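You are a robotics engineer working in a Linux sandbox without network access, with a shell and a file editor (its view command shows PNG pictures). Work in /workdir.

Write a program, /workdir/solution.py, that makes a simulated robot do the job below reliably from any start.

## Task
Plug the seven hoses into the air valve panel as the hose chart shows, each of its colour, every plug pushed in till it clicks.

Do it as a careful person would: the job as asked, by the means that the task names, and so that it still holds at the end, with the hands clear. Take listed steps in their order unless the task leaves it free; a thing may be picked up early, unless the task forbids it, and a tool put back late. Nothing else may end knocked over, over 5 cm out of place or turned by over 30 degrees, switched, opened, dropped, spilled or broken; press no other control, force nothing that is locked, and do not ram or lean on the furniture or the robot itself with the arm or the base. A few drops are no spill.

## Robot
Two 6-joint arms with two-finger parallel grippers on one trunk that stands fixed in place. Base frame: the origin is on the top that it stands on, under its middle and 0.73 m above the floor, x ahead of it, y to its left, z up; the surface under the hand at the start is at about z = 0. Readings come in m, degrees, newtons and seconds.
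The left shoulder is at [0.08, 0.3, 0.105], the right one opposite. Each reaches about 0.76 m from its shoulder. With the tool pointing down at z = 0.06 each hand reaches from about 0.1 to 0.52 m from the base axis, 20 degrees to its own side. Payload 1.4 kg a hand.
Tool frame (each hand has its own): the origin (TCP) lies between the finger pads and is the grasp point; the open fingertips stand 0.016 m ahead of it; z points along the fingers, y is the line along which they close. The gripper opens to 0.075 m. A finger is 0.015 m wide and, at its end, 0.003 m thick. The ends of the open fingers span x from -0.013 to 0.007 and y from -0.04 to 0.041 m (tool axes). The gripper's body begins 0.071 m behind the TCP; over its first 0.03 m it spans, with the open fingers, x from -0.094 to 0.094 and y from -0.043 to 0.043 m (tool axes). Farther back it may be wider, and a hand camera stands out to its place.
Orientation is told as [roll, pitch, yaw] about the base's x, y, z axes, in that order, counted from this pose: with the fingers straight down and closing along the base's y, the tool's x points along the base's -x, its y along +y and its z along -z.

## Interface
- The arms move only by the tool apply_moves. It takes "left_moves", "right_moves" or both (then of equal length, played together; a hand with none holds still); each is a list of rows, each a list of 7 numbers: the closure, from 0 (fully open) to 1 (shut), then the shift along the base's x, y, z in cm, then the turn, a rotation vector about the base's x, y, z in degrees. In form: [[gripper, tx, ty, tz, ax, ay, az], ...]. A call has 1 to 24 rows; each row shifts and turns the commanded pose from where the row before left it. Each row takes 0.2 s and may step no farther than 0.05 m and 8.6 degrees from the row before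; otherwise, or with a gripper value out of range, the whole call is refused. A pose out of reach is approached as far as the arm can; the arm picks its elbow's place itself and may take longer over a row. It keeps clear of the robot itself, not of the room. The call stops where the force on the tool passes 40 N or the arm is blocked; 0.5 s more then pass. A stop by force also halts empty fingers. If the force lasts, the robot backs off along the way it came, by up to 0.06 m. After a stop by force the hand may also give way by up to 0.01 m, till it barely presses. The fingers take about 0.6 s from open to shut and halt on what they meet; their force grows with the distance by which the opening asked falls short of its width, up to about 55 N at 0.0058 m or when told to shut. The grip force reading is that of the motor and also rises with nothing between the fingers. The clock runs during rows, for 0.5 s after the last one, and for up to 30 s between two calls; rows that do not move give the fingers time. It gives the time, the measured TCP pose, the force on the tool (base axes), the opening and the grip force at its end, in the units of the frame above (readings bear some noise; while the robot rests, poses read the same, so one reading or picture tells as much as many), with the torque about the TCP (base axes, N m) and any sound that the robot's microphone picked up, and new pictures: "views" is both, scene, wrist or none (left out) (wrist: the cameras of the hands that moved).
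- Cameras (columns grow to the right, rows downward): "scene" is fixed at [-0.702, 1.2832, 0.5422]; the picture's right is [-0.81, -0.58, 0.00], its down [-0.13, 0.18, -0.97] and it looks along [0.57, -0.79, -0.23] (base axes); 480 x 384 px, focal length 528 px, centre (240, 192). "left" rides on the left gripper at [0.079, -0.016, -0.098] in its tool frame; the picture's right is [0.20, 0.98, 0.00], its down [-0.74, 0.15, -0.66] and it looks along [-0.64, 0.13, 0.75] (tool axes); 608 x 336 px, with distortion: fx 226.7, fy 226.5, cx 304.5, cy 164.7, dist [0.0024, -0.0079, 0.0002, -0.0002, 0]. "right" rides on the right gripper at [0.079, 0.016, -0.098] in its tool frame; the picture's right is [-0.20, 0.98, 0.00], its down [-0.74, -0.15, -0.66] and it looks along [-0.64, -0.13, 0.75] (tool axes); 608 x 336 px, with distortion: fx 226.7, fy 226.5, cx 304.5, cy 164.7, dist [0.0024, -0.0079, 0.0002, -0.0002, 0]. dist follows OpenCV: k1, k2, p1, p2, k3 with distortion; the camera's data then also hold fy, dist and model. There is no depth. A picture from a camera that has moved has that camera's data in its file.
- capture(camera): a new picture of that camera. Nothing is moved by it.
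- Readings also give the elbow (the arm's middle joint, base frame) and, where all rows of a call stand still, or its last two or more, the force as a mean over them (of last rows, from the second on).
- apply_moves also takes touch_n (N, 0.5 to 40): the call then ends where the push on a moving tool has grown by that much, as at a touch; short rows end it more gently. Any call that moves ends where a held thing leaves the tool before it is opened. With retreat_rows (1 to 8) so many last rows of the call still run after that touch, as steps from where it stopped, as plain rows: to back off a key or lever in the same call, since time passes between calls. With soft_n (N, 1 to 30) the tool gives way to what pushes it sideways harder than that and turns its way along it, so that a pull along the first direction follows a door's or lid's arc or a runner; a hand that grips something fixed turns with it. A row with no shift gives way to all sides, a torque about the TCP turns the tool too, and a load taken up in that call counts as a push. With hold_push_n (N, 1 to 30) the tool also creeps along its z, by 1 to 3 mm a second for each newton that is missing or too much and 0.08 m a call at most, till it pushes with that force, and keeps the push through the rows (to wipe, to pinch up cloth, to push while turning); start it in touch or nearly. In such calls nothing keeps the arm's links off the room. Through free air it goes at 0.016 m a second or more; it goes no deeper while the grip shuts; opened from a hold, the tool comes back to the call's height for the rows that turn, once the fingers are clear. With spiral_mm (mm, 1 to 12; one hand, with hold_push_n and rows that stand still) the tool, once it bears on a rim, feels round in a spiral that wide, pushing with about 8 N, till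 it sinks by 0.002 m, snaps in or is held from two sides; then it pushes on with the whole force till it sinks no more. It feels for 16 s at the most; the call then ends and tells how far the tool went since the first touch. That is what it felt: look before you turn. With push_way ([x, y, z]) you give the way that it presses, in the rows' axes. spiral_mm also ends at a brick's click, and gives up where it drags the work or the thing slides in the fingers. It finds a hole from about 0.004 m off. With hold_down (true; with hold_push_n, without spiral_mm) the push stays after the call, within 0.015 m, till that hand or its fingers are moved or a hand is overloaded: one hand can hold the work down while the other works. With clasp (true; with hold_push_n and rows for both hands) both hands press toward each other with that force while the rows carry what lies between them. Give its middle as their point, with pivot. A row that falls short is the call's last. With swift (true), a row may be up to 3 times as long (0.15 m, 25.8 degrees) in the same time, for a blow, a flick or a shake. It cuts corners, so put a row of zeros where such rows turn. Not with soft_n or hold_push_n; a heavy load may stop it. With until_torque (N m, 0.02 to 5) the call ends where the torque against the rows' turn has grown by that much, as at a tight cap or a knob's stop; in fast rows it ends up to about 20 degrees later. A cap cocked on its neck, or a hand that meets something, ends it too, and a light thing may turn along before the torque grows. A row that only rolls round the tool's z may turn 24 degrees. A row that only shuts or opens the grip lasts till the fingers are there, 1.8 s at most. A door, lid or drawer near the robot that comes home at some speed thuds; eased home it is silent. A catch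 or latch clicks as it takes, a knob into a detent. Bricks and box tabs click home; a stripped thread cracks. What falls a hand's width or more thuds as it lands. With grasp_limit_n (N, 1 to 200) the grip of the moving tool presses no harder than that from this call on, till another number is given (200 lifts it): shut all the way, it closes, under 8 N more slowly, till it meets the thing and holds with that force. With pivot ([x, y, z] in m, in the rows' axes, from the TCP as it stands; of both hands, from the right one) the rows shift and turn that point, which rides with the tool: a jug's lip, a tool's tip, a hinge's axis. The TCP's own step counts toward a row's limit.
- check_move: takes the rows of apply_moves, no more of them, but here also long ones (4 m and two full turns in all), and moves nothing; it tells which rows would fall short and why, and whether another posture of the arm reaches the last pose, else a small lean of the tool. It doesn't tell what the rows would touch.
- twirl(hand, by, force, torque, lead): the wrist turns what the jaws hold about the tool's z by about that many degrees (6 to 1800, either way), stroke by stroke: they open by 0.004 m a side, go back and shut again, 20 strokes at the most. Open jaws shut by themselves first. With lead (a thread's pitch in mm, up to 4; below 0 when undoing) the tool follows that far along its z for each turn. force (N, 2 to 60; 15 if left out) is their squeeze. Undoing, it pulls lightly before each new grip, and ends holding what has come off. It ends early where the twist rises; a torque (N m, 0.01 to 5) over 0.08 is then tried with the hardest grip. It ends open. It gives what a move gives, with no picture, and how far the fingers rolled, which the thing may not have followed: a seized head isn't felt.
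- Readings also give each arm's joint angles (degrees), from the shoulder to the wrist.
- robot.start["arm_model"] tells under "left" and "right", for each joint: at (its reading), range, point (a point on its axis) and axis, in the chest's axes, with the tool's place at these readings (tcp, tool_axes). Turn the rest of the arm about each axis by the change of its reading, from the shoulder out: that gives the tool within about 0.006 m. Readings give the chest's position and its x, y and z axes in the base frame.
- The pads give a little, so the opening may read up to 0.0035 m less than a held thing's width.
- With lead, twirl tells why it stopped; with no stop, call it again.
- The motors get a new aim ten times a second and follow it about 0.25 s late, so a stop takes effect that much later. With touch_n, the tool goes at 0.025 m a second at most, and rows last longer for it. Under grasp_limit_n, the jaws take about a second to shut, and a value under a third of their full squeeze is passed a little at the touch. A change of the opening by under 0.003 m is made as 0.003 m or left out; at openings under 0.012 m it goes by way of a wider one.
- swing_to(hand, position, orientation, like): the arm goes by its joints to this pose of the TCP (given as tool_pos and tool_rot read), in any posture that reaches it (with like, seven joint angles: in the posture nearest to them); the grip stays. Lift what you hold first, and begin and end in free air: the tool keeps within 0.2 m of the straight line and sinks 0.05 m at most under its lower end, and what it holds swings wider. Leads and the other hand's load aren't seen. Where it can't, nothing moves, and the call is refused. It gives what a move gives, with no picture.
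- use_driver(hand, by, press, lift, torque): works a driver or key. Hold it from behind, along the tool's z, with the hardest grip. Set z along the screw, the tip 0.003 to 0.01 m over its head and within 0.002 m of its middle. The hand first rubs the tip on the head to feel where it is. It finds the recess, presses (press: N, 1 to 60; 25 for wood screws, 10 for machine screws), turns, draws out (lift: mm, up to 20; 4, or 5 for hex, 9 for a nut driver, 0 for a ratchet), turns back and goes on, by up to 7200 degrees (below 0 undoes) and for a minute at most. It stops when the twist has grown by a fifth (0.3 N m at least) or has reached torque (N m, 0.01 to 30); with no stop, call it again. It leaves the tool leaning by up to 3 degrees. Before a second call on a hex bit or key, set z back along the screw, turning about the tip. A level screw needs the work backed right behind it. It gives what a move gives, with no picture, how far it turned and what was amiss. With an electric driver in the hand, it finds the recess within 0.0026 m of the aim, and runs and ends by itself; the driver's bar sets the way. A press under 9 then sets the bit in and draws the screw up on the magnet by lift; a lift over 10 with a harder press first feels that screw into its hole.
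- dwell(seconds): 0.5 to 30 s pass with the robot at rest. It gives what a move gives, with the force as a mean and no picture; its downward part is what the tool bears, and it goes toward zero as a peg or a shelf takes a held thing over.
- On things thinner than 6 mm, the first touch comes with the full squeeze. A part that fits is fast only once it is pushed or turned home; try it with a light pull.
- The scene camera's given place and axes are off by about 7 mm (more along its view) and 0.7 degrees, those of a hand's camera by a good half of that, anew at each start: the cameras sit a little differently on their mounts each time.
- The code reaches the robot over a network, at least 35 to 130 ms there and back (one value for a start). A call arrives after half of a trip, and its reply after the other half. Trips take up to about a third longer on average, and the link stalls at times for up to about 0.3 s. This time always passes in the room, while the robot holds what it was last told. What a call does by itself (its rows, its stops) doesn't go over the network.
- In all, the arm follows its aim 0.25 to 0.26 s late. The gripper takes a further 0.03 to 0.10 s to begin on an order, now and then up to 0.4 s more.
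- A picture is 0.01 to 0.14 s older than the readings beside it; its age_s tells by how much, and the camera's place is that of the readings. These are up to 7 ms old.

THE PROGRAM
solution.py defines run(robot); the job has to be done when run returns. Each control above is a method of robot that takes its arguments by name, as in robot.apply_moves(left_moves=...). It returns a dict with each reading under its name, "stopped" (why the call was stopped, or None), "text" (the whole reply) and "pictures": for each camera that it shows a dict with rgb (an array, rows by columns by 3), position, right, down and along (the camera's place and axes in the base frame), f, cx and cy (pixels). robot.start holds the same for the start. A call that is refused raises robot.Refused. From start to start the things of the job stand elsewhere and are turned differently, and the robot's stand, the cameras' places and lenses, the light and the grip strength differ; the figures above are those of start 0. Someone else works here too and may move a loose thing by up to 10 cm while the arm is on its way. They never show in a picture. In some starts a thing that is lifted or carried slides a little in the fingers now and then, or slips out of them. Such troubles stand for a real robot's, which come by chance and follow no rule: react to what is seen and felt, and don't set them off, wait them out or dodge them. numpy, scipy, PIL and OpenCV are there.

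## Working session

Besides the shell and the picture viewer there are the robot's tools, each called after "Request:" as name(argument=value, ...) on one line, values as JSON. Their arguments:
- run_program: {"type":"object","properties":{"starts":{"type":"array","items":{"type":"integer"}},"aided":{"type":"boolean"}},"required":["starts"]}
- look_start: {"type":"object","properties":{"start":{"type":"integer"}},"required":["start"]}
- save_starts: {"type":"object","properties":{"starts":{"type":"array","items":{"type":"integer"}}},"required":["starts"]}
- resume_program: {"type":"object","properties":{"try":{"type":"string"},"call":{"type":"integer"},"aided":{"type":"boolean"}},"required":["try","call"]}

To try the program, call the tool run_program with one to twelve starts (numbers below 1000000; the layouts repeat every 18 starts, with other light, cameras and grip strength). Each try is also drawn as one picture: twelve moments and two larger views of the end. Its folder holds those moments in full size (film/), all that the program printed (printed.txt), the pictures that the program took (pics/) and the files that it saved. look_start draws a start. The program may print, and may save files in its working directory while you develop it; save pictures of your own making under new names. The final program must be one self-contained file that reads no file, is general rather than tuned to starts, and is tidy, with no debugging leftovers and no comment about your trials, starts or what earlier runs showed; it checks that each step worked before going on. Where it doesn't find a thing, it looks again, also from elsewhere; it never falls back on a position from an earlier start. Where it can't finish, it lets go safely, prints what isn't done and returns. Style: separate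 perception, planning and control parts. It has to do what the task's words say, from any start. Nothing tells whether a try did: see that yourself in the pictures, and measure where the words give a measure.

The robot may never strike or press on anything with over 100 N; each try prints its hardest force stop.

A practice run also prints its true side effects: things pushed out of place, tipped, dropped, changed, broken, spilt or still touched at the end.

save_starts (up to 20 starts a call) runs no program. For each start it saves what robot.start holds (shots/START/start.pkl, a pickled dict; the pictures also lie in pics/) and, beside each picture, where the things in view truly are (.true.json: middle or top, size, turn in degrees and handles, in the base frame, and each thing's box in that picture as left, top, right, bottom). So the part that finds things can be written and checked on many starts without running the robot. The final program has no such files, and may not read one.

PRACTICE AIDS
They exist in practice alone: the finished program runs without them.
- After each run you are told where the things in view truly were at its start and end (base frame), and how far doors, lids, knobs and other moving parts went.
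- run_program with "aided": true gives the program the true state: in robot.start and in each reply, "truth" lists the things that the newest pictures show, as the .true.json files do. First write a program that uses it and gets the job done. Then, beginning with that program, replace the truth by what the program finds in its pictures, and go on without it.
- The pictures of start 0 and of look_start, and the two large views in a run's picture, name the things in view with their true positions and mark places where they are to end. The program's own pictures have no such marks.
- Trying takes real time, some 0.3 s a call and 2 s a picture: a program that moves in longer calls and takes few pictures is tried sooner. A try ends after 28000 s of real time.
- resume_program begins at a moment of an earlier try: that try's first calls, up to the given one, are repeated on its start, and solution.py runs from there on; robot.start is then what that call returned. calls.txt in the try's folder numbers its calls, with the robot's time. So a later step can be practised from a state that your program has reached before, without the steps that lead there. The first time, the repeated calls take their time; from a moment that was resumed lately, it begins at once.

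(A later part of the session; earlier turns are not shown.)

```bash
cd /workdir; cat src/f_plan.py
```

```text
# ======================================================================================
# Planning: ways, viewpoints, grasps and insertions
# ======================================================================================

def joint_line(start, end, step=7.0):
    """Joint readings on the straight way to the end, without the start."""
    count = math.ceil(np.abs(end - start).max() / step)
    return [start + (end - start) * k / count for k in range(1, count + 1)]


def raised(kinematics, q, level, berth):
    """Joint readings with the tool at least this high and this far from the robot's posts, as nearly as the arm can."""
    tool = kinematics.forward(q)
    away = (tool.p - POSTS[:, :3]) * (1, 1, 0)
    shift = np.maximum(0.0, berth - np.linalg.norm(away, axis=1)) @ unit(away)
    if tool.p[2] > level - 0.01 and not shift.any():
        return q
    out = heading(-kinematics.sign * math.radians(q[0]))
    for lean, inward in sorted(grid(np.arange(0, 0.9, 0.15), np.arange(0, 0.2, 0.025)).tolist(),
                               key=lambda option: option[0] + 12 * option[1]):
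        lifted = kinematics.inverse(Pose(np.r_[tool.p[:2], max(level, tool.p[2])] + shift - inward * out,
                                         turn(np.cross(out, UP) * lean) @ tool.R))
        if lifted is not None and kinematics.margin(lifted) > 1:
            return lifted
    return q


def tautness(slack):
    """What it costs to leave a hose no more than this much slack."""
    return (max(0.0, 0.09 - slack) / 0.035) ** 2


def plan_route(world, soft, side, start, end, opening, held, leash, lift):
    """The joint path that lifts, crosses and lowers the hand with the least risk, or None.

    leash is the socket of the held plug's hose and the side on which it leaves the fingers; lift is
    the least level of the crossing.
    """
    calibration, options = world.calibration, {}
    kinematics = calibration.kinematics[side]
    allowed = min(0.0, *(world.clearance(side, calibration.tool(side, q), opening) for q in (start, end))) - 0.004
    for berth, level in itertools.product((0.0, 0.24), np.maximum((0.0, 0.075, 0.1, 0.13, 0.17, 0.21, 0.26), lift)):
        stops = [start, raised(kinematics, start, level, berth), raised(kinematics, end, level, berth), end]
        if np.array(stops).tobytes() in options:
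            continue
        path = [q for a, b in zip(stops, stops[1:]) for q in joint_line(a, b)] or [end]
        checked = [q for a, b in zip(stops, stops[1:]) for q in joint_line(a, b, 4.0)][:-1]
        cost, least = 0.03 * len(checked), 1.0
        for q in checked:
            tool = calibration.tool(side, q)
            gap = world.clearance(side, tool, opening)
            if held is not None:
                gap = min(gap, world.gaps((tool @ held).apply([UP * STEM_END]))[0] - 0.004)
            if leash is not None:
                cost += 0.2 * tautness(world.held_slack(leash[0], tool, held, leash[1]))
            cost += 3 * max(0.0, 1 - gap / 0.02) ** 2 + 0.3 * soft.cost(side, tool, opening, 0.02)
            least = min(least, gap)
        options[np.array(stops).tobytes()] = (cost if least > allowed else np.inf, path)
    cost, path = min(options.values(), key=lambda option: option[0])
    return path if cost < np.inf else None


class Viewpoints:
    """Poses of one hand from which to look, and the choice of the next one."""

    def __init__(self, world, side, lens):
        """lens is a view from this hand, with the open fingers cut out."""
        self.world, self.side = world, side
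        self.lens, self.tools, joints = lens.at(Pose(np.zeros(3), np.eye(3))), [], []
        kinematics = world.calibration.kinematics[side]
        for swing, reach, z, roll, lean in grid(kinematics.sign * np.radians(np.arange(-78, 91, 12)),
                                                np.arange(0.15, 0.5, 0.055), (0.11, 0.15, 0.21), np.radians((-90, -45, 0, 45, 90)), (0.0, 0.45)):
            R = leaning(swing, lean) @ turn(UP * roll)
            tool = Pose(np.r_[kinematics.base[:2], z] + reach * heading(swing), R)
            q = kinematics.inverse(tool)
            if q is not None and kinematics.margin(q) > 0:
                self.tools.append(tool)
                joints.append(q)
        cameras = [tool @ world.calibration.mount(side) for tool in self.tools]
        self.joints, self.eyes = np.array(joints), np.array([camera.p for camera in cameras])
        self.axes = np.array([camera.R for camera in cameras])

    def sight(self, points):
        """For each pose and point: whether it is in the picture, and the ray to it."""
        rays = points - self.eyes[:, None]
        return self.lens.shows(rays @ self.axes, border=20), rays

    def best(self, gains, q, soft):
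        """The best worth and pose among those that are free, given what each would show."""
        worth = gains / (1 + np.abs(self.joints - q)[:, :5].max(1) / 120 + np.abs(self.joints - q)[:, 5] / 300)
        best = (0.0, None)
        for k in np.argsort(-worth)[:400]:
            tool = self.tools[k]
            if worth[k] <= best[0]:
                break
            if (self.world.calibration.margin(self.side, tool) > 3
                    and self.world.clearance(self.side, tool, FULL_OPENING) > 0.02):
                value = worth[k] / (1 + 4 * soft.cost(self.side, tool, FULL_OPENING, 0.02))
                best = max(best, (value, tool), key=lambda option: option[0])
        return best

    def to_cover(self, points, weights, q, soft):
        """The pose that shows the most of these places on the table."""
        shown, rays = self.sight(points)
        steep = np.linalg.norm(rays, axis=2) < np.minimum(0.36, -2.0 * rays[..., 2])
        return self.best((shown & steep) @ weights, q, soft)

    def to_inspect(self, points, views, q, soft, near=0.2):
        """The pose that shows these points from near by and from a new side."""
        shown, rays = self.sight(points)
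        gains = shown * np.minimum(1, near / np.linalg.norm(rays, axis=2)) ** 2
        for view in views:
            parallax = np.linalg.norm(unit(rays) - unit(points - view.pose.p), axis=2)
            gains *= np.where(view.shows(points), np.minimum(1, parallax / 0.8), 1)
        panel, boxes = self.world.calibration.panel, panel_boxes(tuple(self.world.seated))
        boxes = boxes[box_distance(panel.local(points), boxes).min(0, initial=1.0) > 0]
        for k in np.nonzero(gains.any(1))[0]:
            gains[k] *= first_hit(boxes, panel.local(self.eyes[k]), rays[k] @ panel.R) > 0.98
        return self.best(gains.sum(1), q, soft)


# How a hose leaves a held plug: on which side of the tool's x, and, if known, by how many degrees
# about the plug's axis the way that it curls is turned from the fingers' closing line.
Trail = collections.namedtuple("Trail", "outlet curl")


@dataclass
class Grasp:
    """A way to take a plug: with which hand, along which line, from what opening, and how it then lies in the tool."""
    side: str
    plug: Plug
    closing: np.ndarray
    opening: float
    held: Pose
    trail: Trail

    @property
    def tool(self):
        return tool_for(self.plug.pose.p, self.plug.axis, self.closing, self.held)


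@dataclass
class Insertion:
    """How a plug goes into a socket.

    A hose's first plug is brought in low from the outset, so that the other one trails to the landing.
    curl is the heading in degrees towards which the hose will then bend.
    """
    socket: int
    closing: np.ndarray
    curl: int = None
    outset: Pose = None
    landing: np.ndarray = None

    def tool(self, world, held, height=BODY_HALF - STEM_END):
        """The tool's pose with the plug's tip this high over the socket's mouth."""
        return tool_for(world.mouth(self.socket) + UP * (height + STEM_END), -UP, self.closing, held)

    def lookout(self, world, held):
        """The pose from which the plug and the socket are looked at before the plug is set down."""
        return self.tool(world, held, 0.014).shifted(0.005 * self.closing)


class MouthSearch:
    """The odds of where a socket's mouth truly is, given where the plug's tip has missed it."""

    def __init__(self, seen):
        self.places = seen + grid(*[np.arange(-4, 4.1, 0.25) * MM] * 2, [0.0])
        self.odds = self.bell(seen, 0.0008) + 0.08 * self.bell(seen, 0.002)

    def bell(self, middle, width):
        return np.exp(-0.5 * (np.linalg.norm((self.places - middle)[:, :2], axis=1) / width) ** 2)

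    def missed(self, place):
        self.odds *= 1 - 0.93 * np.minimum(1, 1.3 * self.bell(place, 0.0008))

    def best(self):
        size = math.isqrt(len(self.odds))
        return self.places[cv2.GaussianBlur(self.odds.reshape(size, size), (0, 0), 2.5).argmax()]


# A place for a plug's tip and the level direction in which the stem points there, in the panel's frame.
Spot = collections.namedtuple("Spot", "place inward at_wall")


@dataclass
class Swivel:
    """A turn of the plug between the pads until it points down, while a wall or the table's friction holds its tip."""
    spot: Spot
    sense: int
    slope: float
    angle: float

    def push(self, world):
        """The force with which the tip is pressed on."""
        return 2.5 * world.calibration.panel.R @ self.spot.inward if self.spot.at_wall else -4.5 * UP

    def pose(self, world, held, share, gap=0.0):
        """The tool's pose, the plug in the tool and its tip when this share of the turn is done."""
        panel = world.calibration.panel
        inward, slope = panel.R @ self.spot.inward, self.slope + share * (math.pi / 2 - self.slope)
        sin, cos = math.sin(slope), math.cos(slope)
        off = max(STEM_RADIUS * sin, 0.0068 * sin - (STEM_END - BODY_HALF) * cos) * self.spot.at_wall
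        tip = panel.apply(self.spot.place) - inward * off + UP * STEM_RADIUS * cos - gap * unit(self.push(world))
        held, axis = swivelled(held, (1 - share) * hold_angle(held) + share * self.angle), inward * cos - UP * sin
        return tool_for(tip - STEM_END * axis, axis, self.sense * skew(UP) @ inward, held), held, tip


class Planner:
    """Chooses how to bring the next plug of a hose into a socket.

    A hose is begun at an outer socket, so that its other plug comes to lie on free table; where its own
    sockets do not serve, the first plug waits in another one and is moved last. Each choice comes with a
    cost; failures add chance to the costs, so that a new try differs from one that failed.
    """

    NO_LANDING, WAITING, FETCHING, WINDING, END_ON = 15.0, 3.0, 30.0, 8.0, 6.0
    # The slopes in degrees at which a plug's swivel can begin, with their costs.
    WALL_SLOPES, TABLE_SLOPES = {14: 3.0, 25: 1.0, 40: 1.0, 55: 1.0, 70: 1.0}, {65: 2.0, 78: 0.7, 90: 0.3}
    WALL_SPOTS = [Spot(np.r_[a + (b - a) * t, 0.012], heading(wall[4]), True)
                  for wall in WALLS for a, b in [(wall[:2], wall[2:4])]
                  for t in np.linspace(0, 1, 2 + int(np.linalg.norm(b - a) / 0.025))]

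    def __init__(self, world, hose, failures=0):
        self.world, self.hose, self.length = world, hose, HOSE_LENGTHS[hose.colour]
        self.random, self.failures = np.random.default_rng(failures), failures
        self.soft, self.anchor = SoftThings(world.soft_things()), next(iter(world.ends(hose)), None)
        self.sockets = [n for n in hose.sockets if n not in world.seated]
        if self.anchor is None:
            outer = [n for n in OUTER_SOCKETS if n not in world.seated
                     and min(np.linalg.norm(SOCKETS[n] - SOCKETS[m]) for m in hose.sockets) < self.length - 0.11]
            own = [n for n in outer if n in hose.sockets]
            serve = min(map(self.socket_cost, own), default=np.inf) <= 2 * self.WAITING + 2
            self.sockets = own if serve else outer or self.sockets

    def pose_cost(self, side, tool, opening, soft, squeeze=0.0):
        """What speaks against a pose; it may lie by the squeeze too low."""
        margin = self.world.calibration.margin(side, tool)
        if margin < 3:
            return np.inf
        clearance = self.world.clearance(side, tool.shifted(1.5 * squeeze * UP), opening) - 0.5 * squeeze
        if clearance < 0:
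            return np.inf
        return (max(0.0, 1 - margin / 12) + max(0.0, 1 - clearance / 0.005) + soft.cost(side, tool, opening)
                + 0.3 * min(self.failures, 4) * self.random.random())

    def leash_cost(self, tool, held, outlet):
        slack = 1.0 if self.anchor is None else self.world.held_slack(self.anchor, tool, held, outlet)
        return tautness(slack) if slack > 0.035 else np.inf

    def winding_cost(self, side, start, end, outlet):
        """What it costs if a move between these joint readings winds the hose round the fingers."""
        if self.anchor is None:
            return 0.0
        tools = map(self.world.calibration.kinematics[side].forward, [start] + joint_line(start, end, 12.0))
        angles = [np.angle(complex(*(self.world.mouth(self.anchor) - tool.p)[:2]) / complex(*outlet * tool.R[:2, 0]))
                  for tool in tools]
        return self.WINDING * (abs(np.unwrap(angles)[-1]) > math.pi)

    def crowding(self, place, radius):
        return np.clip(1 - np.linalg.norm(self.soft.points - place, axis=1) / radius, 0, 1) @ self.soft.weights

    def landing_cost(self, place, way):
        """How hard it would be to take the hose's free plug and insert it, if it came to rest here from this way."""
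        edge = box_distance(self.world.calibration.panel.local([place]), np.r_[PLATE, -1, 1][None])[0, 0]
        if edge < 0 or self.world.chart_gap(place[None])[0] < 0.06:
            return np.inf
        if self.length < SHORT_HOSE:
            axis, angles, play, room = -UP, (40,), 0.015, 0.025
        else:
            axis, angles, play, room = unit(way - 0.2 * UP), (170, 150, 10), 0.03, 0.05
        cost = 3 * max(0.0, 1 - edge / room) + self.crowding(place, 0.06) / 4
        for aside in (-play, play):
            centre = place * (1, 1, 0) + aside * np.cross(UP, way) + UP * max(0.01, -STEM_END * axis[2])
            options = [self.NO_LANDING]
            for side, sign, degrees in itertools.product(SIDES, (1, -1), angles):
                tool = tool_for(centre, axis, sign * np.cross(UP, way), holding(math.radians(degrees), END_HOLD))
                taking = self.pose_cost(side, tool, PICK_OPENING, self.soft, 0.005) if tool.R[2, 2] < 0 else np.inf
                if taking < min(options):
                    options.append(taking + self.ending_cost(side, degrees, Trail(1 if degrees > 90 else -1, None)))
            cost += min(options) / 2
        return cost

    def free_landings(self):
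        """Where the hose's free plug may come to rest: costs and places."""
        mouth, options = self.world.mouth(self.anchor) * (1, 1, 0), []
        seated = np.reshape([self.world.mouth(n) * (1, 1, 0) - mouth
                             for n in self.world.seated if n != self.anchor], (-1, 3))
< truncated 44 characters >h < SHORT_HOSE else np.arange(self.length - TRAIL_SLACK, 0.12, -0.045)
        for angle, span in grid(np.radians(np.arange(0, 360, 15)), spans):
            way = heading(angle)
            across = np.linalg.norm(seated - np.outer(np.clip(seated @ way, 0, span), way), axis=1)
            place = mouth + span * way + UP * 0.01
            options.append((self.landing_cost(place, way) + 30 * (spans[0] - span)
                            + np.clip(1.5 - across / 0.03, 0, 1).sum(), place))
        return [option for option in options if option[0] < np.inf]

    @functools.cache
    def landings(self, curl):
        """The same, best first, for a hose that curls towards this heading."""
        def strain(place):
            way = unit((place - self.world.mouth(self.anchor)) * (1, 1, 0))
            return 0.0 if curl is None else math.acos(np.clip(way @ heading(math.radians(curl)), -1, 1))

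        return sorted(((cost + (strain(place) / CURL_PLAY[self.hose.colour]) ** 2, place)
                       for cost, place in self.free_landings), key=lambda option: option[0])

    def best_landing(self, curl):
        return min([self.NO_LANDING] + [cost for cost, _ in self.landings(curl)])

    @functools.cache
    def sequel(self, socket):
        """The planner for the hose's other plug once this one is in the socket."""
        world = copy.copy(self.world)
        world.seated = {**world.seated, socket: self.hose}
        return Planner(world, self.hose, self.failures)

    def laid_out(self, side, held, insertion, tool):
        """The insertion with the best outset and landing for a hand now at this pose, with their cost."""
        mouth, base = self.world.mouth(insertion.socket), self.world.calibration.kinematics[side].base
        best = (np.inf, insertion)
        for cost, place in self.sequel(insertion.socket).landings(insertion.curl):
            out = (place - mouth) * (1, 1, 0)
            cost += 2 * np.linalg.norm(place - tool.p)
            for beyond in (0.07, 0.04, 0.015, -0.01) if cost < best[0] else ():
                centre = place + (beyond + max(0.0, 0.125 - np.linalg.norm(out))) * unit(out) + UP * 0.075
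                swing = np.angle(complex(*(centre - base)[:2]) / complex(*(mouth - base)[:2]))
                for lean in (0.0, 0.3, -0.3):
                    axis = turn(lean * unit(np.cross(centre - base, UP))) @ -UP
                    outset = tool_for(centre, axis, turn(UP * swing) @ insertion.closing, held)
                    total = cost + 15 * (0.07 - beyond) + abs(lean) + self.pose_cost(side, outset, 0.013, self.soft)
                    if total < best[0]:
                        best = (total, replace(insertion, outset=outset, landing=place))
        return best

    @functools.cache
    def socket_cost(self, socket, curl=None):
        """What the rest of the hose will cost once this plug is in the socket and curls towards this heading."""
        if self.anchor is None:
            return self.sequel(socket).best_landing(curl) + self.WAITING * (socket not in self.hose.sockets)
        return sum(min(self.reach_cost(side, self.anchor) + self.reach_cost(side, last) for side in SIDES)
                   for last in self.sockets if last != socket)

    def reach_cost(self, side, socket):
        margin = max(self.world.calibration.margin(side, Insertion(socket, heading(angle)).tool(
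            self.world, holding(1.2, END_HOLD), 0.02)) for angle in np.arange(12) * math.pi / 6)
        return min(self.NO_LANDING, max(0.0, 15 - margin) ** 2 / 50)

    def lay_down(self, side, held, outlet, tool):
        """The pose over free table at which a hand that is now at this pose had best let go of a plug, or None."""
        planner = self.sequel(min(self.sockets, key=self.socket_cost)) if self.anchor is None else self
        landings = planner.landings(self.world.curls.get(self.anchor))
        best = (np.inf, None)
        for (cost, place), angle in itertools.product(landings[:8], np.radians(np.arange(0, 360, 30))):
            pose = Pose(place + 0.06 * UP, leaning(angle, 0.0))
            cost += (self.pose_cost(side, pose, PICK_OPENING, self.soft) + self.leash_cost(pose, held, outlet)
                     + 2 * np.linalg.norm(place - tool.p) + 0.2 * np.linalg.norm(turn_between(tool.R, pose.R)))
            best = min(best, (cost, pose), key=lambda option: option[0])
        return best[1]

    def distance_cost(self, place):
        """What it costs to bring a plug from this place to the best of the sockets."""
        costs = np.array([self.socket_cost(socket) for socket in self.sockets])
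        return (5 * np.linalg.norm([self.world.mouth(socket) - place for socket in self.sockets], axis=1)
                + costs - costs.min()).min()

    @functools.cache
    def seatings(self, side, degrees, outlet):
        """The same as seatings_of for a plug that is held by its end at this angle."""
        return self.seatings_of(side, holding(math.radians(degrees), END_HOLD), outlet)

    def seatings_of(self, side, held, outlet):
        """The cost, the socket and the closing line's heading of each pose that pushes this held plug home."""
        options, kinematics = [], self.world.calibration.kinematics[side]
        slant = 6 * max(0.0, abs(hold_angle(held) - math.radians(80)) - math.radians(10))
        for socket, degrees in itertools.product(self.sockets, range(0, 360, 15)):
            tool = Insertion(socket, heading(math.radians(degrees))).tool(self.world, held)
            if self.world.calibration.margin(side, tool.shifted(0.03 * UP)) < 2:
                continue
            cost = self.pose_cost(side, tool, 0.025, self.soft) + self.leash_cost(tool, held, outlet)
            if cost < np.inf:
                _, at, axes = kinematics.chain(kinematics.inverse(tool))
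                levers = np.cross(axes[3:], self.world.mouth(socket) - at[3:])[:, 2]
                options.append((cost + slant + (np.linalg.norm(levers) / 0.07) ** 2, socket, degrees))
        return options

    def insertions(self, seatings, curl):
        """The insertions for these seatings, with costs that include the rest of the hose."""
        for cost, socket, degrees in seatings:
            insertion = Insertion(socket, heading(math.radians(degrees)), None if curl is None else (degrees - curl) % 360)
            yield cost + self.socket_cost(socket, insertion.curl), insertion

    @functools.cache
    def insertion_cost(self, side, degrees, trail):
        if not UPRIGHT[0] < math.radians(degrees) < UPRIGHT[1]:
            return np.inf
        return min((cost for cost, _ in self.insertions(self.seatings(side, degrees, trail.outlet), trail.curl)),
                   default=np.inf)

    def insertion(self, side, held, trail, q):
        """The best insertion from these joint readings, with its cost."""
        kinematics, best, options = self.world.calibration.kinematics[side], (np.inf, np.inf, None), []
        if not is_upright(held, 0.12):
            return best[1:]
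        for cost, insertion in self.insertions(self.seatings_of(side, held, trail.outlet), trail.curl):
            goal = kinematics.inverse(insertion.tool(self.world, held))
            options.append((cost + ((goal[5] - q[5]) / 150) ** 2 + self.winding_cost(side, q, goal, trail.outlet),
                            cost, insertion))
        options.sort(key=lambda option: option[0])
        for socket in self.sockets:
            for total, cost, insertion in [option for option in options if option[2].socket == socket][:3]:
                if self.anchor is None:
                    extra, insertion = self.laid_out(side, held, insertion, kinematics.forward(q))
                    total += min(extra, self.NO_LANDING) - self.sequel(socket).best_landing(insertion.curl)
                best = min(best, (total, cost, insertion), key=lambda option: option[0])
        return best[1:]

    def spots(self):
        """Where a plug can be stood upright: at the walls and, on a tethered hose, on the table near its socket."""
        spots, panel = list(self.WALL_SPOTS), self.world.calibration.panel
        around = grid(np.arange(12) * math.pi / 6, (0.35, 0.5), (-0.6, 0.0, 0.6)) if self.anchor is not None else []
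        for angle, share, aside in around:
            place = np.r_[SOCKETS[self.anchor], 0.0] + share * self.length * heading(angle)
            if (self.world.gaps(panel.apply([place + 0.02 * UP]))[0] > 0.019
                    and not self.crowding(panel.apply(place), 0.025)):
                spots.append(Spot(place, heading(angle + aside), False))
        return spots

    @functools.cache
    def stance_cost(self, side, spot, sense, slope, degrees, outlet):
        """The cost of standing at a spot with the plug at this slope and at this angle in the tool."""
        swivel = Swivel(self.spots[spot], sense, math.radians(slope), 0.0)
        tool, held, _ = swivel.pose(self.world, holding(math.radians(degrees), END_HOLD), 0.0)
        if tool.R[2, 2] > -0.5 or self.world.calibration.margin(side, tool.shifted(0.03 * UP)) < 2:
            return np.inf
        return (self.pose_cost(side, tool, 0.013, self.soft) + 0.5 * max(0.0, 0.9 + tool.R[2, 2]) / 0.1
                + 0.5 * self.leash_cost(tool, held, outlet))

    def swivels(self, side, degrees, trail):
        """All ways to stand a plug upright that lies at this angle in the tool; costs include the insertion."""
        options = []
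        for end, (index, spot) in itertools.product((60, 70, 80, 90), enumerate(self.spots)):
            sense, swing = int(np.sign(degrees - end)), abs(degrees - end)
            for slope, cost in (self.WALL_SLOPES if spot.at_wall else self.TABLE_SLOPES).items():
                cost += self.insertion_cost(side, end, trail)
                if swing >= 15 and cost < np.inf and not (spot.at_wall and slope >= 70 and swing >= 45):
                    cost += self.stance_cost(side, index, sense, slope, degrees, trail.outlet)
                    if cost < np.inf:
                        cost += (self.stance_cost(side, index, sense, 90, end, trail.outlet) + self.spot_cost(index)
                                 + 0.02 * max(0, swing + slope - 115) * spot.at_wall)
                        options.append((cost, Swivel(spot, sense, math.radians(slope), math.radians(end))))
        return [option for option in options if option[0] < np.inf]

    @functools.cache
    def spot_cost(self, spot):
        return 0.6 * self.distance_cost(self.world.calibration.panel.apply(self.spots[spot].place))

    def swivel(self, side, held, trail, q):
        """The best swivel from these joint readings, with its cost."""
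        calibration, best = self.world.calibration, (np.inf, np.inf, None)
        degrees = 5 * round(math.degrees(hold_angle(held)) / 5)
        for cost, swivel in sorted(self.swivels(side, degrees, trail), key=lambda option: option[0]):
            start = calibration.kinematics[side].inverse(swivel.pose(self.world, held, 0.0)[0])
            if start is None or cost > best[0]:
                continue
            total = cost + (np.abs(start - q).max() / 150) ** 2 + self.winding_cost(side, q, start, trail.outlet)
            tools = (swivel.pose(self.world, held, share)[0] for share in np.linspace(0, 1, 6))
            if total < best[0] and all(calibration.margin(side, tool) > 1
                                       and self.world.clearance(side, tool, 0.013) > -0.001 for tool in tools):
                best = (total, cost, swivel)
        return best[1:]

    @functools.cache
    def ending_cost(self, side, degrees, trail):
        direct = self.insertion_cost(side, degrees, trail)
        return min([direct] + [cost for cost, _ in self.swivels(side, degrees, trail)])

    def grasps(self, plug, squeeze, opening):
        """All ways to take the plug, with their costs."""
        hose = [] if self.anchor is None else self.world.hanging_hose(self.anchor, plug)
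        soft, curl, options = SoftThings(self.world.soft_things(plug) + hose), self.world.curl(plug), []
        back = -plug.axis if self.anchor is None else 0.5 * unit(self.world.outlet(self.anchor) - plug.rear) - plug.axis
        for degrees, spin in itertools.product(range(-30, 211, 10), np.radians(np.arange(0, 360, 10))):
            closing = plug.pose.R @ heading(spin)
            held = holding(math.radians(degrees), STEEP_HOLD if plug.is_steep else END_HOLD)
            tool = tool_for(plug.pose.p, plug.axis, closing, held)
            if tool.R[2, 2] > -0.5:
                continue
            turned = None if curl is None else 15 * round(
                math.degrees(math.atan2(curl @ np.cross(plug.axis, closing), curl @ closing)) / 15)
            grasp = functools.partial(Grasp, plug=plug, closing=closing, opening=opening, held=held,
                                      trail=Trail(1 if back @ tool.R[:, 0] > 0 else -1, turned))
            lean = (1 + tool.R[2, 2]) * (3 if self.anchor is None or plug.is_steep else 7) + 0.5 * abs(closing[2])
            end_on = self.END_ON * math.exp(-((degrees - 126) / 30) ** 2) * (not plug.lies_flat)
            for side in SIDES:
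                cost = self.pose_cost(side, tool, opening, soft, squeeze)
                for height in (0.02, 0.045) if cost < np.inf else ():
                    cost += 0.3 * self.pose_cost(side, tool.shifted(height * approach_way(plug, tool)), opening, soft)
                if cost < np.inf:
                    options.append((cost + lean + end_on - 0.7 * (opening == WIDE_OPENING), degrees, grasp(side)))
        return options

    def grasp(self, plugs, active):
        """The best grasp on any of the plugs, with its cost; the active side is preferred.

        At worst it only serves to fetch the plug and to lay it down where it is easier to take.
        """
        best = (np.inf, None)
        usual = (WIDE_OPENING, PICK_OPENING) if self.anchor is not None and plugs[0].is_steep else (PICK_OPENING,)
        for squeeze, openings in ((0.0055, usual), (0.009, (PICK_OPENING,)), (0.009, (NARROW_OPENING,))):
            options = [(cost + distance + 0.4 * (grasp.side != active), degrees, grasp)
                       for plug in plugs for distance in [self.distance_cost(plug.pose.p)] for opening in openings
                       for cost, degrees, grasp in self.grasps(plug, squeeze, opening)]
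            for cost, degrees, grasp in sorted(options, key=lambda option: option[0]):
                if cost < best[0]:
                    rest = min(self.ending_cost(grasp.side, degrees, grasp.trail), self.FETCHING)
                    best = min(best, (cost + rest, grasp), key=lambda option: option[0])
            if best[0] < self.FETCHING:
                break
        return best


def approach_way(plug, tool):
    """The direction from which the open fingers come to a plug."""
    return unit(UP - 2 * tool.R[:, 2]) if plug.is_steep else UP
```

```bash
cd /workdir; cat src/g_arm.py src/h_hand.py
```

```text
# ======================================================================================
# Control
# ======================================================================================

class Trouble(Exception):
    """A step has not worked out."""


class Stuck(Trouble):
    """Another try at the same step would fare no better."""


class NoWay(Trouble):
    """A move was not begun, as it is out of reach or not free."""


def read_pose(reply, side):
    R = Rotation.from_euler("xyz", reply[side + "_tool_rot"], degrees=True).as_matrix()
    return Pose(np.array(reply[side + "_tool_pos"]), R @ np.diag([-1.0, 1.0, -1.0]))


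def line(start, end, step=0.03, angle=0.11):
    """Poses on the straight way to the end, without the start."""
    twist = start.twist_to(end)
    count = max(1, math.ceil(np.linalg.norm(twist[:3]) / step), math.ceil(np.linalg.norm(twist[3:]) / angle))
    return [start.moved(twist * k / count) for k in range(1, count + 1)]


class Arm:
    """Moves one tool to true poses; each joint is led by as much as its friction holds it back."""

    FRICTION = np.array([0.39, 0.88, 0.92, 0.72, 0.53, 0.54])
    STIFFNESS = np.radians([80.0, 80.0, 80.0, 10.0, 10.0, 10.0])
    SHOULDER = np.eye(6)[1]

    def __init__(self, robot, side, calibration):
        self.robot, self.side, self.calibration = robot, side, calibration
        self.kinematics = calibration.kinematics[side]
        self.lead, self.load, self.closure = np.zeros(6), np.zeros(6), 0.0
        self.clicks = self.pops = 0
        self._read(robot.start)
        self.goal = self.q

    def _read(self, reply):
        self.reply = reply
        self.q = self.kinematics.inverse(read_pose(reply, self.side))
        self.width = reply[self.side + "_grip_width"]
        self.force = np.array(reply[self.side + "_contact_force"])
        self.clicks += "snap" in reply["text"] or "click" in reply["text"]
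        self.pops += "pop" in reply["text"]
        self.calibration.arm_moved(self.side, self.q)

    @property
    def tool(self):
        return self.calibration.tool(self.side, self.q)

    def _rows(self, path, loads, eagerness):
        """Rows that lead the joints along a path, with the aim and the lead that they end on."""
        rows, lead, last = [], self.lead, self.goal
        aim = self.kinematics.forward(last + lead + self.load)
        for q, load in zip(path, loads):
            lead = np.clip(lead + eagerness * (q - last), -self.FRICTION, self.FRICTION)
            last = q
            for pose in line(aim, self.kinematics.forward(q + lead + load), 0.048, 0.145):
                twist = aim.twist_to(pose)
                rows.append([self.closure, *(twist[:3] * 100), *np.degrees(twist[3:])])
                aim = pose
        return rows, lead

    def load_for(self, q, point, force):
        """How far the joints' aims must lie ahead for the tool to press with a force at a point."""
        _, at, axes = self.kinematics.chain(q)
        return np.cross(axes, point - at) @ force / self.STIFFNESS

    def send(self, rows, **options):
        moves = {self.side + "_moves": [[float(v) for v in row] for row in rows]}
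        try:
            self._read(self.robot.apply_moves(**moves, **options))
        except self.robot.Refused as refusal:
            raise Trouble(f"a move was refused: {refusal}") from refusal
        return self.reply

    def still(self, count=1):
        return [[self.closure, 0, 0, 0, 0, 0, 0]] * count

    def follow(self, path, loads=None, rest=2, touching=False, eagerness=8, **options):
        """Runs through joint readings; returns why it was stopped, or None.

        In free air it starts from where the arm is; in touch, from where it was last aimed.
        """
        if not touching:
            self.goal = self.q
        loads = [np.zeros(6)] * len(path) if loads is None else loads
        rows, self.lead = self._rows(path, loads, eagerness)
        rows += self.still(rest)
        self.goal, self.load = path[-1], loads[-1]
        for first in range(0, len(rows), 24):
            stopped = self.send(rows[first:first + 24], **options)["stopped"]
            if stopped:
                self.goal, self.load = self.q, np.zeros(6)
                if "now the measured one" in stopped:
                    self.lead = np.zeros(6)
                return stopped
        return None

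    def arrives(self):
        """Whether the tool is near where it was last sent, if need be after a short wait."""
        for wait in (3, 0):
            twist = self.kinematics.forward(self.q).twist_to(self.kinematics.forward(self.goal))
            if np.linalg.norm(twist[:3]) < 0.025 and np.linalg.norm(twist[3:]) < 0.14:
                return True
            if wait:
                self.send(self.still(wait))
        return False

    def dip_way(self, point):
        """How a point of the tool moves for each degree that the shoulder alone lowers it."""
        _, at, axes = self.kinematics.chain(self.q)
        return np.cross(axes[1], point - at[1]) * math.pi / 180

    def dip(self, point, depth, force, touching=False):
        """Lowers a point by the shoulder alone, with the other joints at ease, so that it keeps its way."""
        start = self.goal if touching else self.q
        step = self.SHOULDER * (depth / -self.dip_way(point)[2] + self.load_for(self.q, point, -force * UP))
        self.follow([start + step * share for share in (0.2, 0.5, 1)], [(self.SHOULDER - 1) * self.lead] * 3,
                    rest=1, touching=touching, eagerness=1e4)

    def rise(self, point, height):
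        """Ends a dip and lifts the point by this much."""
        shoulder = self.q + height / self.dip_way(point)[2]
        self.follow([np.where(self.SHOULDER, shoulder, self.goal)], [self.load], rest=1, touching=True, eagerness=1e4)

    def nudge(self, point, twist):
        """Shifts and turns a point a little before a dip, with as few joints reversing as can be."""
        _, at, axes = self.kinematics.chain(self.q)
        weights, way = np.diag([1, 1, 0.35, 0.02, 0.02, 0.005]), self.dip_way(point)
        weights[:2, 2] = -way[:2] / way[2]
        effect = math.pi / 180 * weights @ np.vstack([np.cross(axes, point - at).T, axes.T])
        doubt, options = (effect ** 2).sum(0), []
        for used in grid(*[(0, 1)] * 6):
            step = np.linalg.solve((effect * used).T @ (effect * used) + np.diag(0.06 * doubt),
                                   (effect * used).T @ weights @ twist)
            turning = np.abs(np.sign(step) - self.lead / self.FRICTION) * used
            options.append((((effect @ step - weights @ twist) ** 2).sum()
                            + doubt @ (0.06 * step ** 2 + 0.01 * turning ** 2 + 0.015 * used), step * used))
        step = min(options, key=lambda option: option[0])[1]
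        self.follow([self.q + step], [-self.lead * (step == 0)], rest=1, eagerness=1e4)

    def grip(self, opening, force=200):
        self.closure = 1 - opening / FULL_OPENING
        self.send(self.still(), grasp_limit_n=force)

    def picture(self):
        """What the hand's camera shows past the gripper, posed in the tool frame."""
        view = View(self.robot.capture(camera=self.side)["pictures"][self.side]).at(self.calibration.mount(self.side))
        return view.cut_off(gripper_horizon(view, self.side, self.width))


class Hand:
    """What one arm can do: travel, look, and take, stand up, insert and put back a plug."""

    LIGHT_GRIP = 5
    # Where the plug's tip is set down on a socket's collar, across and along the fingers.
    COLLAR_SPOTS = np.array([(5, 0), (-5, 0), (0, 5), (5, 0)]) * MM
    # Steps of a push: how far the plug's tip is aimed under the socket's mouth, the force, and a lean.
    PUSH = ([(0.005, 1, 0, 0)] * 2
            + [(0.007, 4, 0, 0), (0.009, 8, 0, 0), (0.011, 12, 0, 0), (0.012, 16, 0, 0), (0.014, 20, 0, 0)])
    FIRM_PUSH = [(0.015, 24, 0, 0), (0.015, 27, 0, 0)]
    WOBBLE = [(0.014, 24, 0.045 * math.cos(a), 0.045 * math.sin(a)) for a in np.arange(12) * math.pi / 5] + FIRM_PUSH
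    PULLS = ((4, 8, 12, 15), (18, 21), (24, 27))

    def __init__(self, arm, world):
        self.arm, self.world, self.side, self.calibration = arm, world, arm.side, world.calibration
        self.held = self.grasp = self.leash = self.viewpoints = None
        self.last_angle = math.inf

    def joints(self, tool):
        q = self.calibration.joints(self.side, tool)
        if q is None or self.arm.kinematics.margin(q) < -1:
            raise NoWay("a pose is out of reach")
        return q

    def run(self, path, loads=None):
        if self.arm.follow(path, loads) or not self.arm.arrives():
            raise Trouble(f"the {self.side} arm was held up")

    def straight_to(self, tool, step):
        return [self.joints(pose) for pose in line(self.arm.tool, tool, step)]

    def glide(self, tool, step=0.015):
        self.run(self.straight_to(tool, step))

    def settle(self, tool, tolerance):
        for _ in range(4):
            if np.linalg.norm((self.arm.tool.p - tool.p) * (1, 1, 0.5)) > tolerance:
                self.glide(tool)

    def feel_down(self, tool):
        """Goes towards a pose until something is touched; returns whether it was."""
        return bool(self.arm.follow(self.straight_to(tool, 0.004), rest=0, touch_n=3))

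    def back_off(self, shift):
        """Eases any push, then moves by as much of the shift as is in reach."""
        tool = self.arm.tool
        poses = itertools.takewhile(lambda pose: self.calibration.margin(self.side, pose) > 0,
                                    line(tool, tool.shifted(shift), 0.012))
        self.arm.follow([self.arm.q] + [self.joints(pose) for pose in poses], touching=True)

    def travel(self, tool, things, opening=None, lift=0.0):
        """Goes to a pose through free air, keeping off these soft things as far as can be."""
        if opening is not None:
            self.arm.closure = 1 - opening / FULL_OPENING
        width = 0.013 if self.held is not None else round(FULL_OPENING * (1 - self.arm.closure), 3)
        path = plan_route(self.world, SoftThings(things), self.side, self.arm.q, self.joints(tool), width,
                          self.held, self.leash, lift)
        if path is None:
            raise NoWay(f"no free way for the {self.side} hand")
        self.run(path)

    def look(self):
        """A view from this hand, after the panel in it has been used to tell where the hand is."""
        view = self.arm.picture()
        self.calibration.see_panel(self.side, self.arm.q, view, tuple(self.world.seated))
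        return view.at(self.calibration.camera(self.side, self.arm.q))

    def find_again(self, grasp, drop=0.0):
        """Updates the grasp from a new view; drop is how much higher the hand was reckoned than it is."""
        view = self.look()
        plug = refind_plug(view.at(view.pose.shifted(-drop * UP)), grasp.plug)
        if plug is not None:
            grasp.plug.pose = plug.pose
        return plug is not None

    def take(self, grasp, things):
        """Takes a loose plug and lifts it."""
        way, planned = approach_way(grasp.plug, grasp.tool), grasp.plug.pose
        self.travel(grasp.tool.shifted(0.045 * way), things, grasp.opening)
        if not self.find_again(grasp):
            raise Trouble(f"the {grasp.plug.colour} plug is no longer where it was")
        play = min(grasp.opening, PICK_OPENING) / 2 - BODY_FLAT - 0.002
        for correction in range(4):
            if self.calibration.margin(self.side, grasp.tool) < 0 or grasp.plug.axis @ planned.R[:, 2] < 0.7:
                raise Trouble(f"the {grasp.plug.colour} plug has moved")
            drop = self.reach_for(grasp, way)
            if not self.find_again(grasp, drop):
                break
            error = grasp.tool.p - self.arm.tool.p
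            error -= grasp.closing * (1 - 0.0025 / play) * (error @ grasp.closing)
            miss = np.linalg.norm(error * (1, 1, 0.6 * grasp.plug.is_steep))
            if miss < 0.0025 + 0.001 * correction:
                break
        else:
            raise Trouble(f"the {grasp.plug.colour} plug keeps moving away")
        squeeze = -self.world.headroom(self.side, grasp.tool, grasp.opening)
        if self.arm.tool.p[2] - drop > grasp.tool.p[2] + max(0.006, squeeze + 0.002):
            raise Trouble("the fingers did not get down to the plug")
        if squeeze > 0.002 and abs(grasp.closing[2]) > 0.1:
            self.arm.grip(SNUG_OPENING)
            self.feel_down(self.arm.tool.shifted(-(squeeze + 0.004) * UP))
        self.close_on(grasp, drop)
        self.back_off(0.04 * UP)

    def close_on(self, grasp, drop=0.0):
        self.arm.grip(0.0)
        if not 0.0105 < self.arm.width < 0.0155:
            raise Trouble("the fingers did not close on the plug's body")
        seen = self.arm.tool.shifted(-drop * UP).inverse() @ grasp.plug.pose
        self.held = Pose(seen.p * (1, 0, 1), spin_frame(seen.R[:, 2] * (1, 0, 1), np.array([0.0, 1.0, 0.0])))
        self.grasp, self.last_angle = grasp, math.inf

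    def unplug(self, grasp, socket, things):
        """Takes the plug that sits in a socket and draws it out."""
        self.travel(grasp.tool.shifted(0.04 * approach_way(grasp.plug, grasp.tool)), things, grasp.opening)
        for tolerance in (0.004, 0.0015):
            self.look()
            grasp.plug.pose = self.world.seat(socket)
            self.glide(grasp.tool, 0.008)
            self.settle(grasp.tool, tolerance)
        self.close_on(grasp)
        if not self.draw_out():
            raise Trouble(f"the plug did not come out of socket {socket}")
        self.lift_tip(0.03)

    def draw_out(self):
        """Pulls the held plug straight up with growing force; returns whether it came out of its socket."""
        pops, q = self.arm.pops, self.joints(self.arm.tool.shifted(0.003 * UP))
        for forces in self.PULLS:
            self.arm.follow([q] * len(forces), [self.arm.load_for(q, self.tip, UP * force) for force in forces],
                            touching=True)
            if self.tip[2] > COLLAR_TOP:
                self.arm.pops = pops
                return True
        self.arm.follow([q], touching=True)
        return False

    def lift_tip(self, height):
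        self.back_off(max(0.003, COLLAR_TOP + height - self.tip[2]) * UP)

    def reach_for(self, grasp, way):
        """Brings the open fingers round the plug; returns the hand's error in height, if it touched."""
        room = self.world.headroom(self.side, grasp.tool, grasp.opening)
        if room > 0.002:
            self.glide(grasp.tool, 0.008)
            self.settle(grasp.tool, 0.002)
            return 0.0
        above = grasp.tool.shifted(-room * UP + 0.008 * way)
        if np.linalg.norm(self.arm.tool.p - above.p) < 0.02:
            self.back_off(0.006 * UP)
        self.glide(above, 0.008)
        if not self.feel_down(grasp.tool.shifted(-(room + 0.012) * UP)):
            return 0.0
        return self.world.headroom(self.side, self.arm.tool, grasp.opening)

    @property
    def tip(self):
        return (self.arm.tool @ self.held).apply(UP * STEM_END)

    def measure_held(self, view, miss):
        """Measures how the plug lies between the fingers; keeps what was known where it is hidden."""
        if self.arm.width < 0.0095:
            raise Trouble("the plug has slipped out")
        view = view.at(self.calibration.mount(self.side))
        held, clear = fit_held_plug(view, self.grasp.plug.colour, self.held, miss)
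        if held is None or (clear and not -0.017 < hold_place(held) < 0.003):
            raise Trouble("the plug does not sit well in the fingers")
        confirmed, self.last_angle = abs(hold_angle(held) - self.last_angle) < 0.06, hold_angle(held)
        self.held = held if clear or confirmed or not is_upright(held) else slid_to(view, self.held, miss)

    def see_held(self, view):
        self.measure_held(view, off_pads)

    def see_held_again(self, view):
        """The same for a plug whose distance from the camera is already known."""
        eye, before = self.calibration.mount(self.side).p, self.held

        def distance(held):
            return np.linalg.norm(held.apply(UP * BODY_HALF) - eye)

        self.measure_held(view, lambda held: distance(held) - distance(before))

    def see_pressed(self):
        """A view, and the tool's pose by that view, while a push bends the arm."""
        view, calibration = self.arm.picture(), self.calibration.strained(self.side)
        calibration.see_panel(self.side, self.arm.q, view, tuple(self.world.seated))
        return view, calibration.tool(self.side, self.arm.q)

    def stand_up(self, swivel, things):
        """Turns the plug between the pads, with its tip held back, until it points straight down."""
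        self.travel(swivel.pose(self.world, self.held, 0.0, 0.008)[0].shifted(0.025 * UP), things)
        before = hold_angle(self.held)
        self.see_held(self.look())
        if abs(hold_angle(self.held) - before) > 0.3:
            return
        self.arm.grip(0.0, self.LIGHT_GRIP)
        self.glide(swivel.pose(self.world, self.held, 0.0, 0.006)[0], 0.008)
        push, path, loads = swivel.push(self.world), [], []
        for share, gap, force in ([(0, 0.003, 0), (0, 0, 0.6), (0, 0, 1), (0, 0, 1)]
                                  + [(share, 0, 1) for share in np.linspace(0, 1, 17)[1:]] + [(1, 0, 1.4)]):
            tool, held, tip = swivel.pose(self.world, self.held, share, gap)
            path.append(self.joints(tool))
            loads.append(self.arm.load_for(path[-1], tip, push * force))
        self.run(path, loads)
        self.held = held
        self.arm.grip(0.0)
        self.back_off(0.035 * UP - 0.008 * unit(push))
        view = self.look()
        if points_back(view.at(self.calibration.mount(self.side)), self.grasp.plug.colour, held):
            raise Trouble("the plug did not turn between the fingers")
        self.see_held(view)

    def hover(self, target, height, tolerance):
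        """Brings the plug's tip to a height from which a dip sets it on a point."""
        for count in range(5):
            way, lean = self.arm.dip_way(self.tip), np.cross(UP, (self.arm.tool @ self.held).R[:, 2])
            error = target + way / way[2] * height - self.tip
            aside = np.linalg.norm(error - way / way[2] * error[2])
            if aside < tolerance * (1 + 0.2 * count) and -0.005 < error[2] < 0.7 * height:
                return
            self.arm.nudge(self.tip, np.r_[error, unit(lean) * max(0.0, np.linalg.norm(lean) - 0.035)])

    def dip(self, depth, force, touching=False):
        """Sets the plug's tip down; returns how far it then seems to be under the socket's mouth."""
        self.arm.dip(self.tip, depth + (0 if touching else self.tip[2] - COLLAR_TOP), force, touching)
        return COLLAR_TOP - self.tip[2]

    def rise(self, height):
        self.arm.rise(self.tip, COLLAR_TOP + height - self.tip[2])

    def gauge(self, spot):
        """Rests the plug's tip on a collar, which tells how far it is from the camera; False if that is in doubt."""
        self.hover(spot, 0.006, 0.001)
        before, depth, tip = 0.0, self.dip(0.005, 3), self.held.apply(UP * STEM_END)
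        while max(0.003, before + 0.002) < depth < 0.012:
            before, depth = depth, self.dip(0.004, 0, True)
        if depth < -0.009:
            return False
        view, tool = self.see_pressed()
        self.measure_held(view, lambda held: (tool @ held).apply(UP * STEM_END)[2] - COLLAR_TOP)
        return np.linalg.norm(self.held.apply(UP * STEM_END) - tip) < 0.006

    def brush(self, mouth, way):
        """Sets the tip on the collar beside a hose that lies there, and sweeps that off in this direction."""
        self.gauge(mouth - 0.0035 * way + 0.0055 * np.cross(UP, way))
        self.arm.follow(self.straight_to(self.arm.tool.shifted(0.021 * way - 0.002 * UP), 0.005), touching=True)
        self.lift_tip(0.01)

    def peck(self, socket):
        """Sets the tip down where the mouth most likely is, again and again; returns whether the stem sank in."""
        self.rise(0.004)
        self.hover(self.world.mouth(socket), 0.003, 0.0015)
        self.look()
        search = MouthSearch(self.world.mouth(socket))
        for _ in range(7):
            self.hover(search.best(), 0.003, 0.0005)
            depth, landed = self.dip(0.003, 2.5), self.tip
            if not -0.0005 < depth < 0.0008 and (depth > 0.0033 or self.dip(0.001, 6, True) > 0.003):
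                return True
            search.missed(landed)
            self.rise(0.0035)
        return False

    def find_mouth(self, socket, spot, view):
        """Feels for the socket, from a spot on its collar, and returns whether the stem has sunk in."""
        mouth = self.world.mouth(socket)
        way = hose_on_collar(view, mouth, self.arm.tool @ self.held)
        if way is not None:
            self.brush(mouth, way)
        return self.gauge(mouth + (spot if way is None else -0.005 * way)) and self.peck(socket)

    def press(self, entry, steps, touching=True):
        """Holds the plug upright about its tip, which has entered at this place, and pushes it down."""
        path, loads = [], []
        for depth, force, *lean in steps:
            axis = unit(np.r_[lean, -1])
            path.append(self.joints(tool_for(entry.p - depth * UP - STEM_END * axis, axis, entry.R[:, 0], self.held)))
            loads.append(self.arm.load_for(path[-1], entry.p, -UP * force))
        self.arm.follow(path, loads, rest=1, touching=touching)

    def push_home(self):
        """Pushes a plug whose stem has entered till it clicks, then eases off; returns whether it is home.

        One that clicks late and stands too high has a hose under it, and is drawn out again.
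        """
        entry, clicks = Pose(np.r_[self.tip[:2], COLLAR_TOP], (self.arm.tool @ self.held).R), self.arm.clicks
        self.press(entry, self.PUSH, False)
        at_once = self.arm.clicks > clicks
        if not at_once and self.tip[2] < COLLAR_TOP - 0.0125:
            self.press(entry, self.FIRM_PUSH)
            if self.arm.clicks == clicks:
                self.press(entry, [(0.008, 3, 0, 0)])
                self.see_held_again(self.look())
                self.press(entry, self.PUSH[3:] + self.WOBBLE)
        self.press(entry, [(0.013, 0, 0, 0)])
        return self.arm.clicks > clicks and (at_once or self.tip[2] < COLLAR_TOP - 0.0117 or not self.draw_out())

    def insert(self, insertion, things):
        """Pushes the plug into the socket till it clicks; returns False if it has to be planned anew."""
        if insertion.outset is not None:
            with contextlib.suppress(NoWay):
                self.travel(insertion.outset, things, lift=HANGING_HEIGHT)
        self.travel(insertion.lookout(self.world, self.held), things)
        planned, view = hold_angle(self.held), self.look()
        self.see_held(view)
        for spot in self.COLLAR_SPOTS @ [insertion.closing, np.cross(insertion.closing, UP)]:
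            margin = min(self.calibration.margin(self.side, insertion.tool(self.world, self.held, height))
                         for height in (0.006, -0.014))
            if abs(hold_angle(self.held) - planned) > 0.2 or margin < 1:
                return False
            if self.find_mouth(insertion.socket, spot, view) and self.push_home():
                self.release()
                return True
            self.lift_tip(0.016)
            self.glide(insertion.lookout(self.world, self.held))
            view = self.look()
            self.see_held_again(view)
        raise Trouble(f"the plug did not go into socket {insertion.socket}")

    def release(self):
        self.arm.grip(0.025)
        self.held = self.grasp = self.leash = None
        self.back_off(0.045 * unit(UP - self.arm.tool.R[:, 2]))

    def put_down(self, tool, things):
        """Sets a plug that is still held down from this pose, or else from where the hand is, and lets go."""
        if self.arm.width > 0.003:
            with contextlib.suppress(Trouble):
                if self.world.gaps(self.tip[None])[0] < 0.003:
                    self.lift_tip(0.02)
                if tool is not None:
                    self.travel(tool, things)
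            with contextlib.suppress(Trouble):
                room = self.world.headroom(self.side, self.arm.tool, PICK_OPENING)
                self.feel_down(self.arm.tool.shifted(-min(room - 0.004, self.tip[2]) * UP))
        self.release()
```

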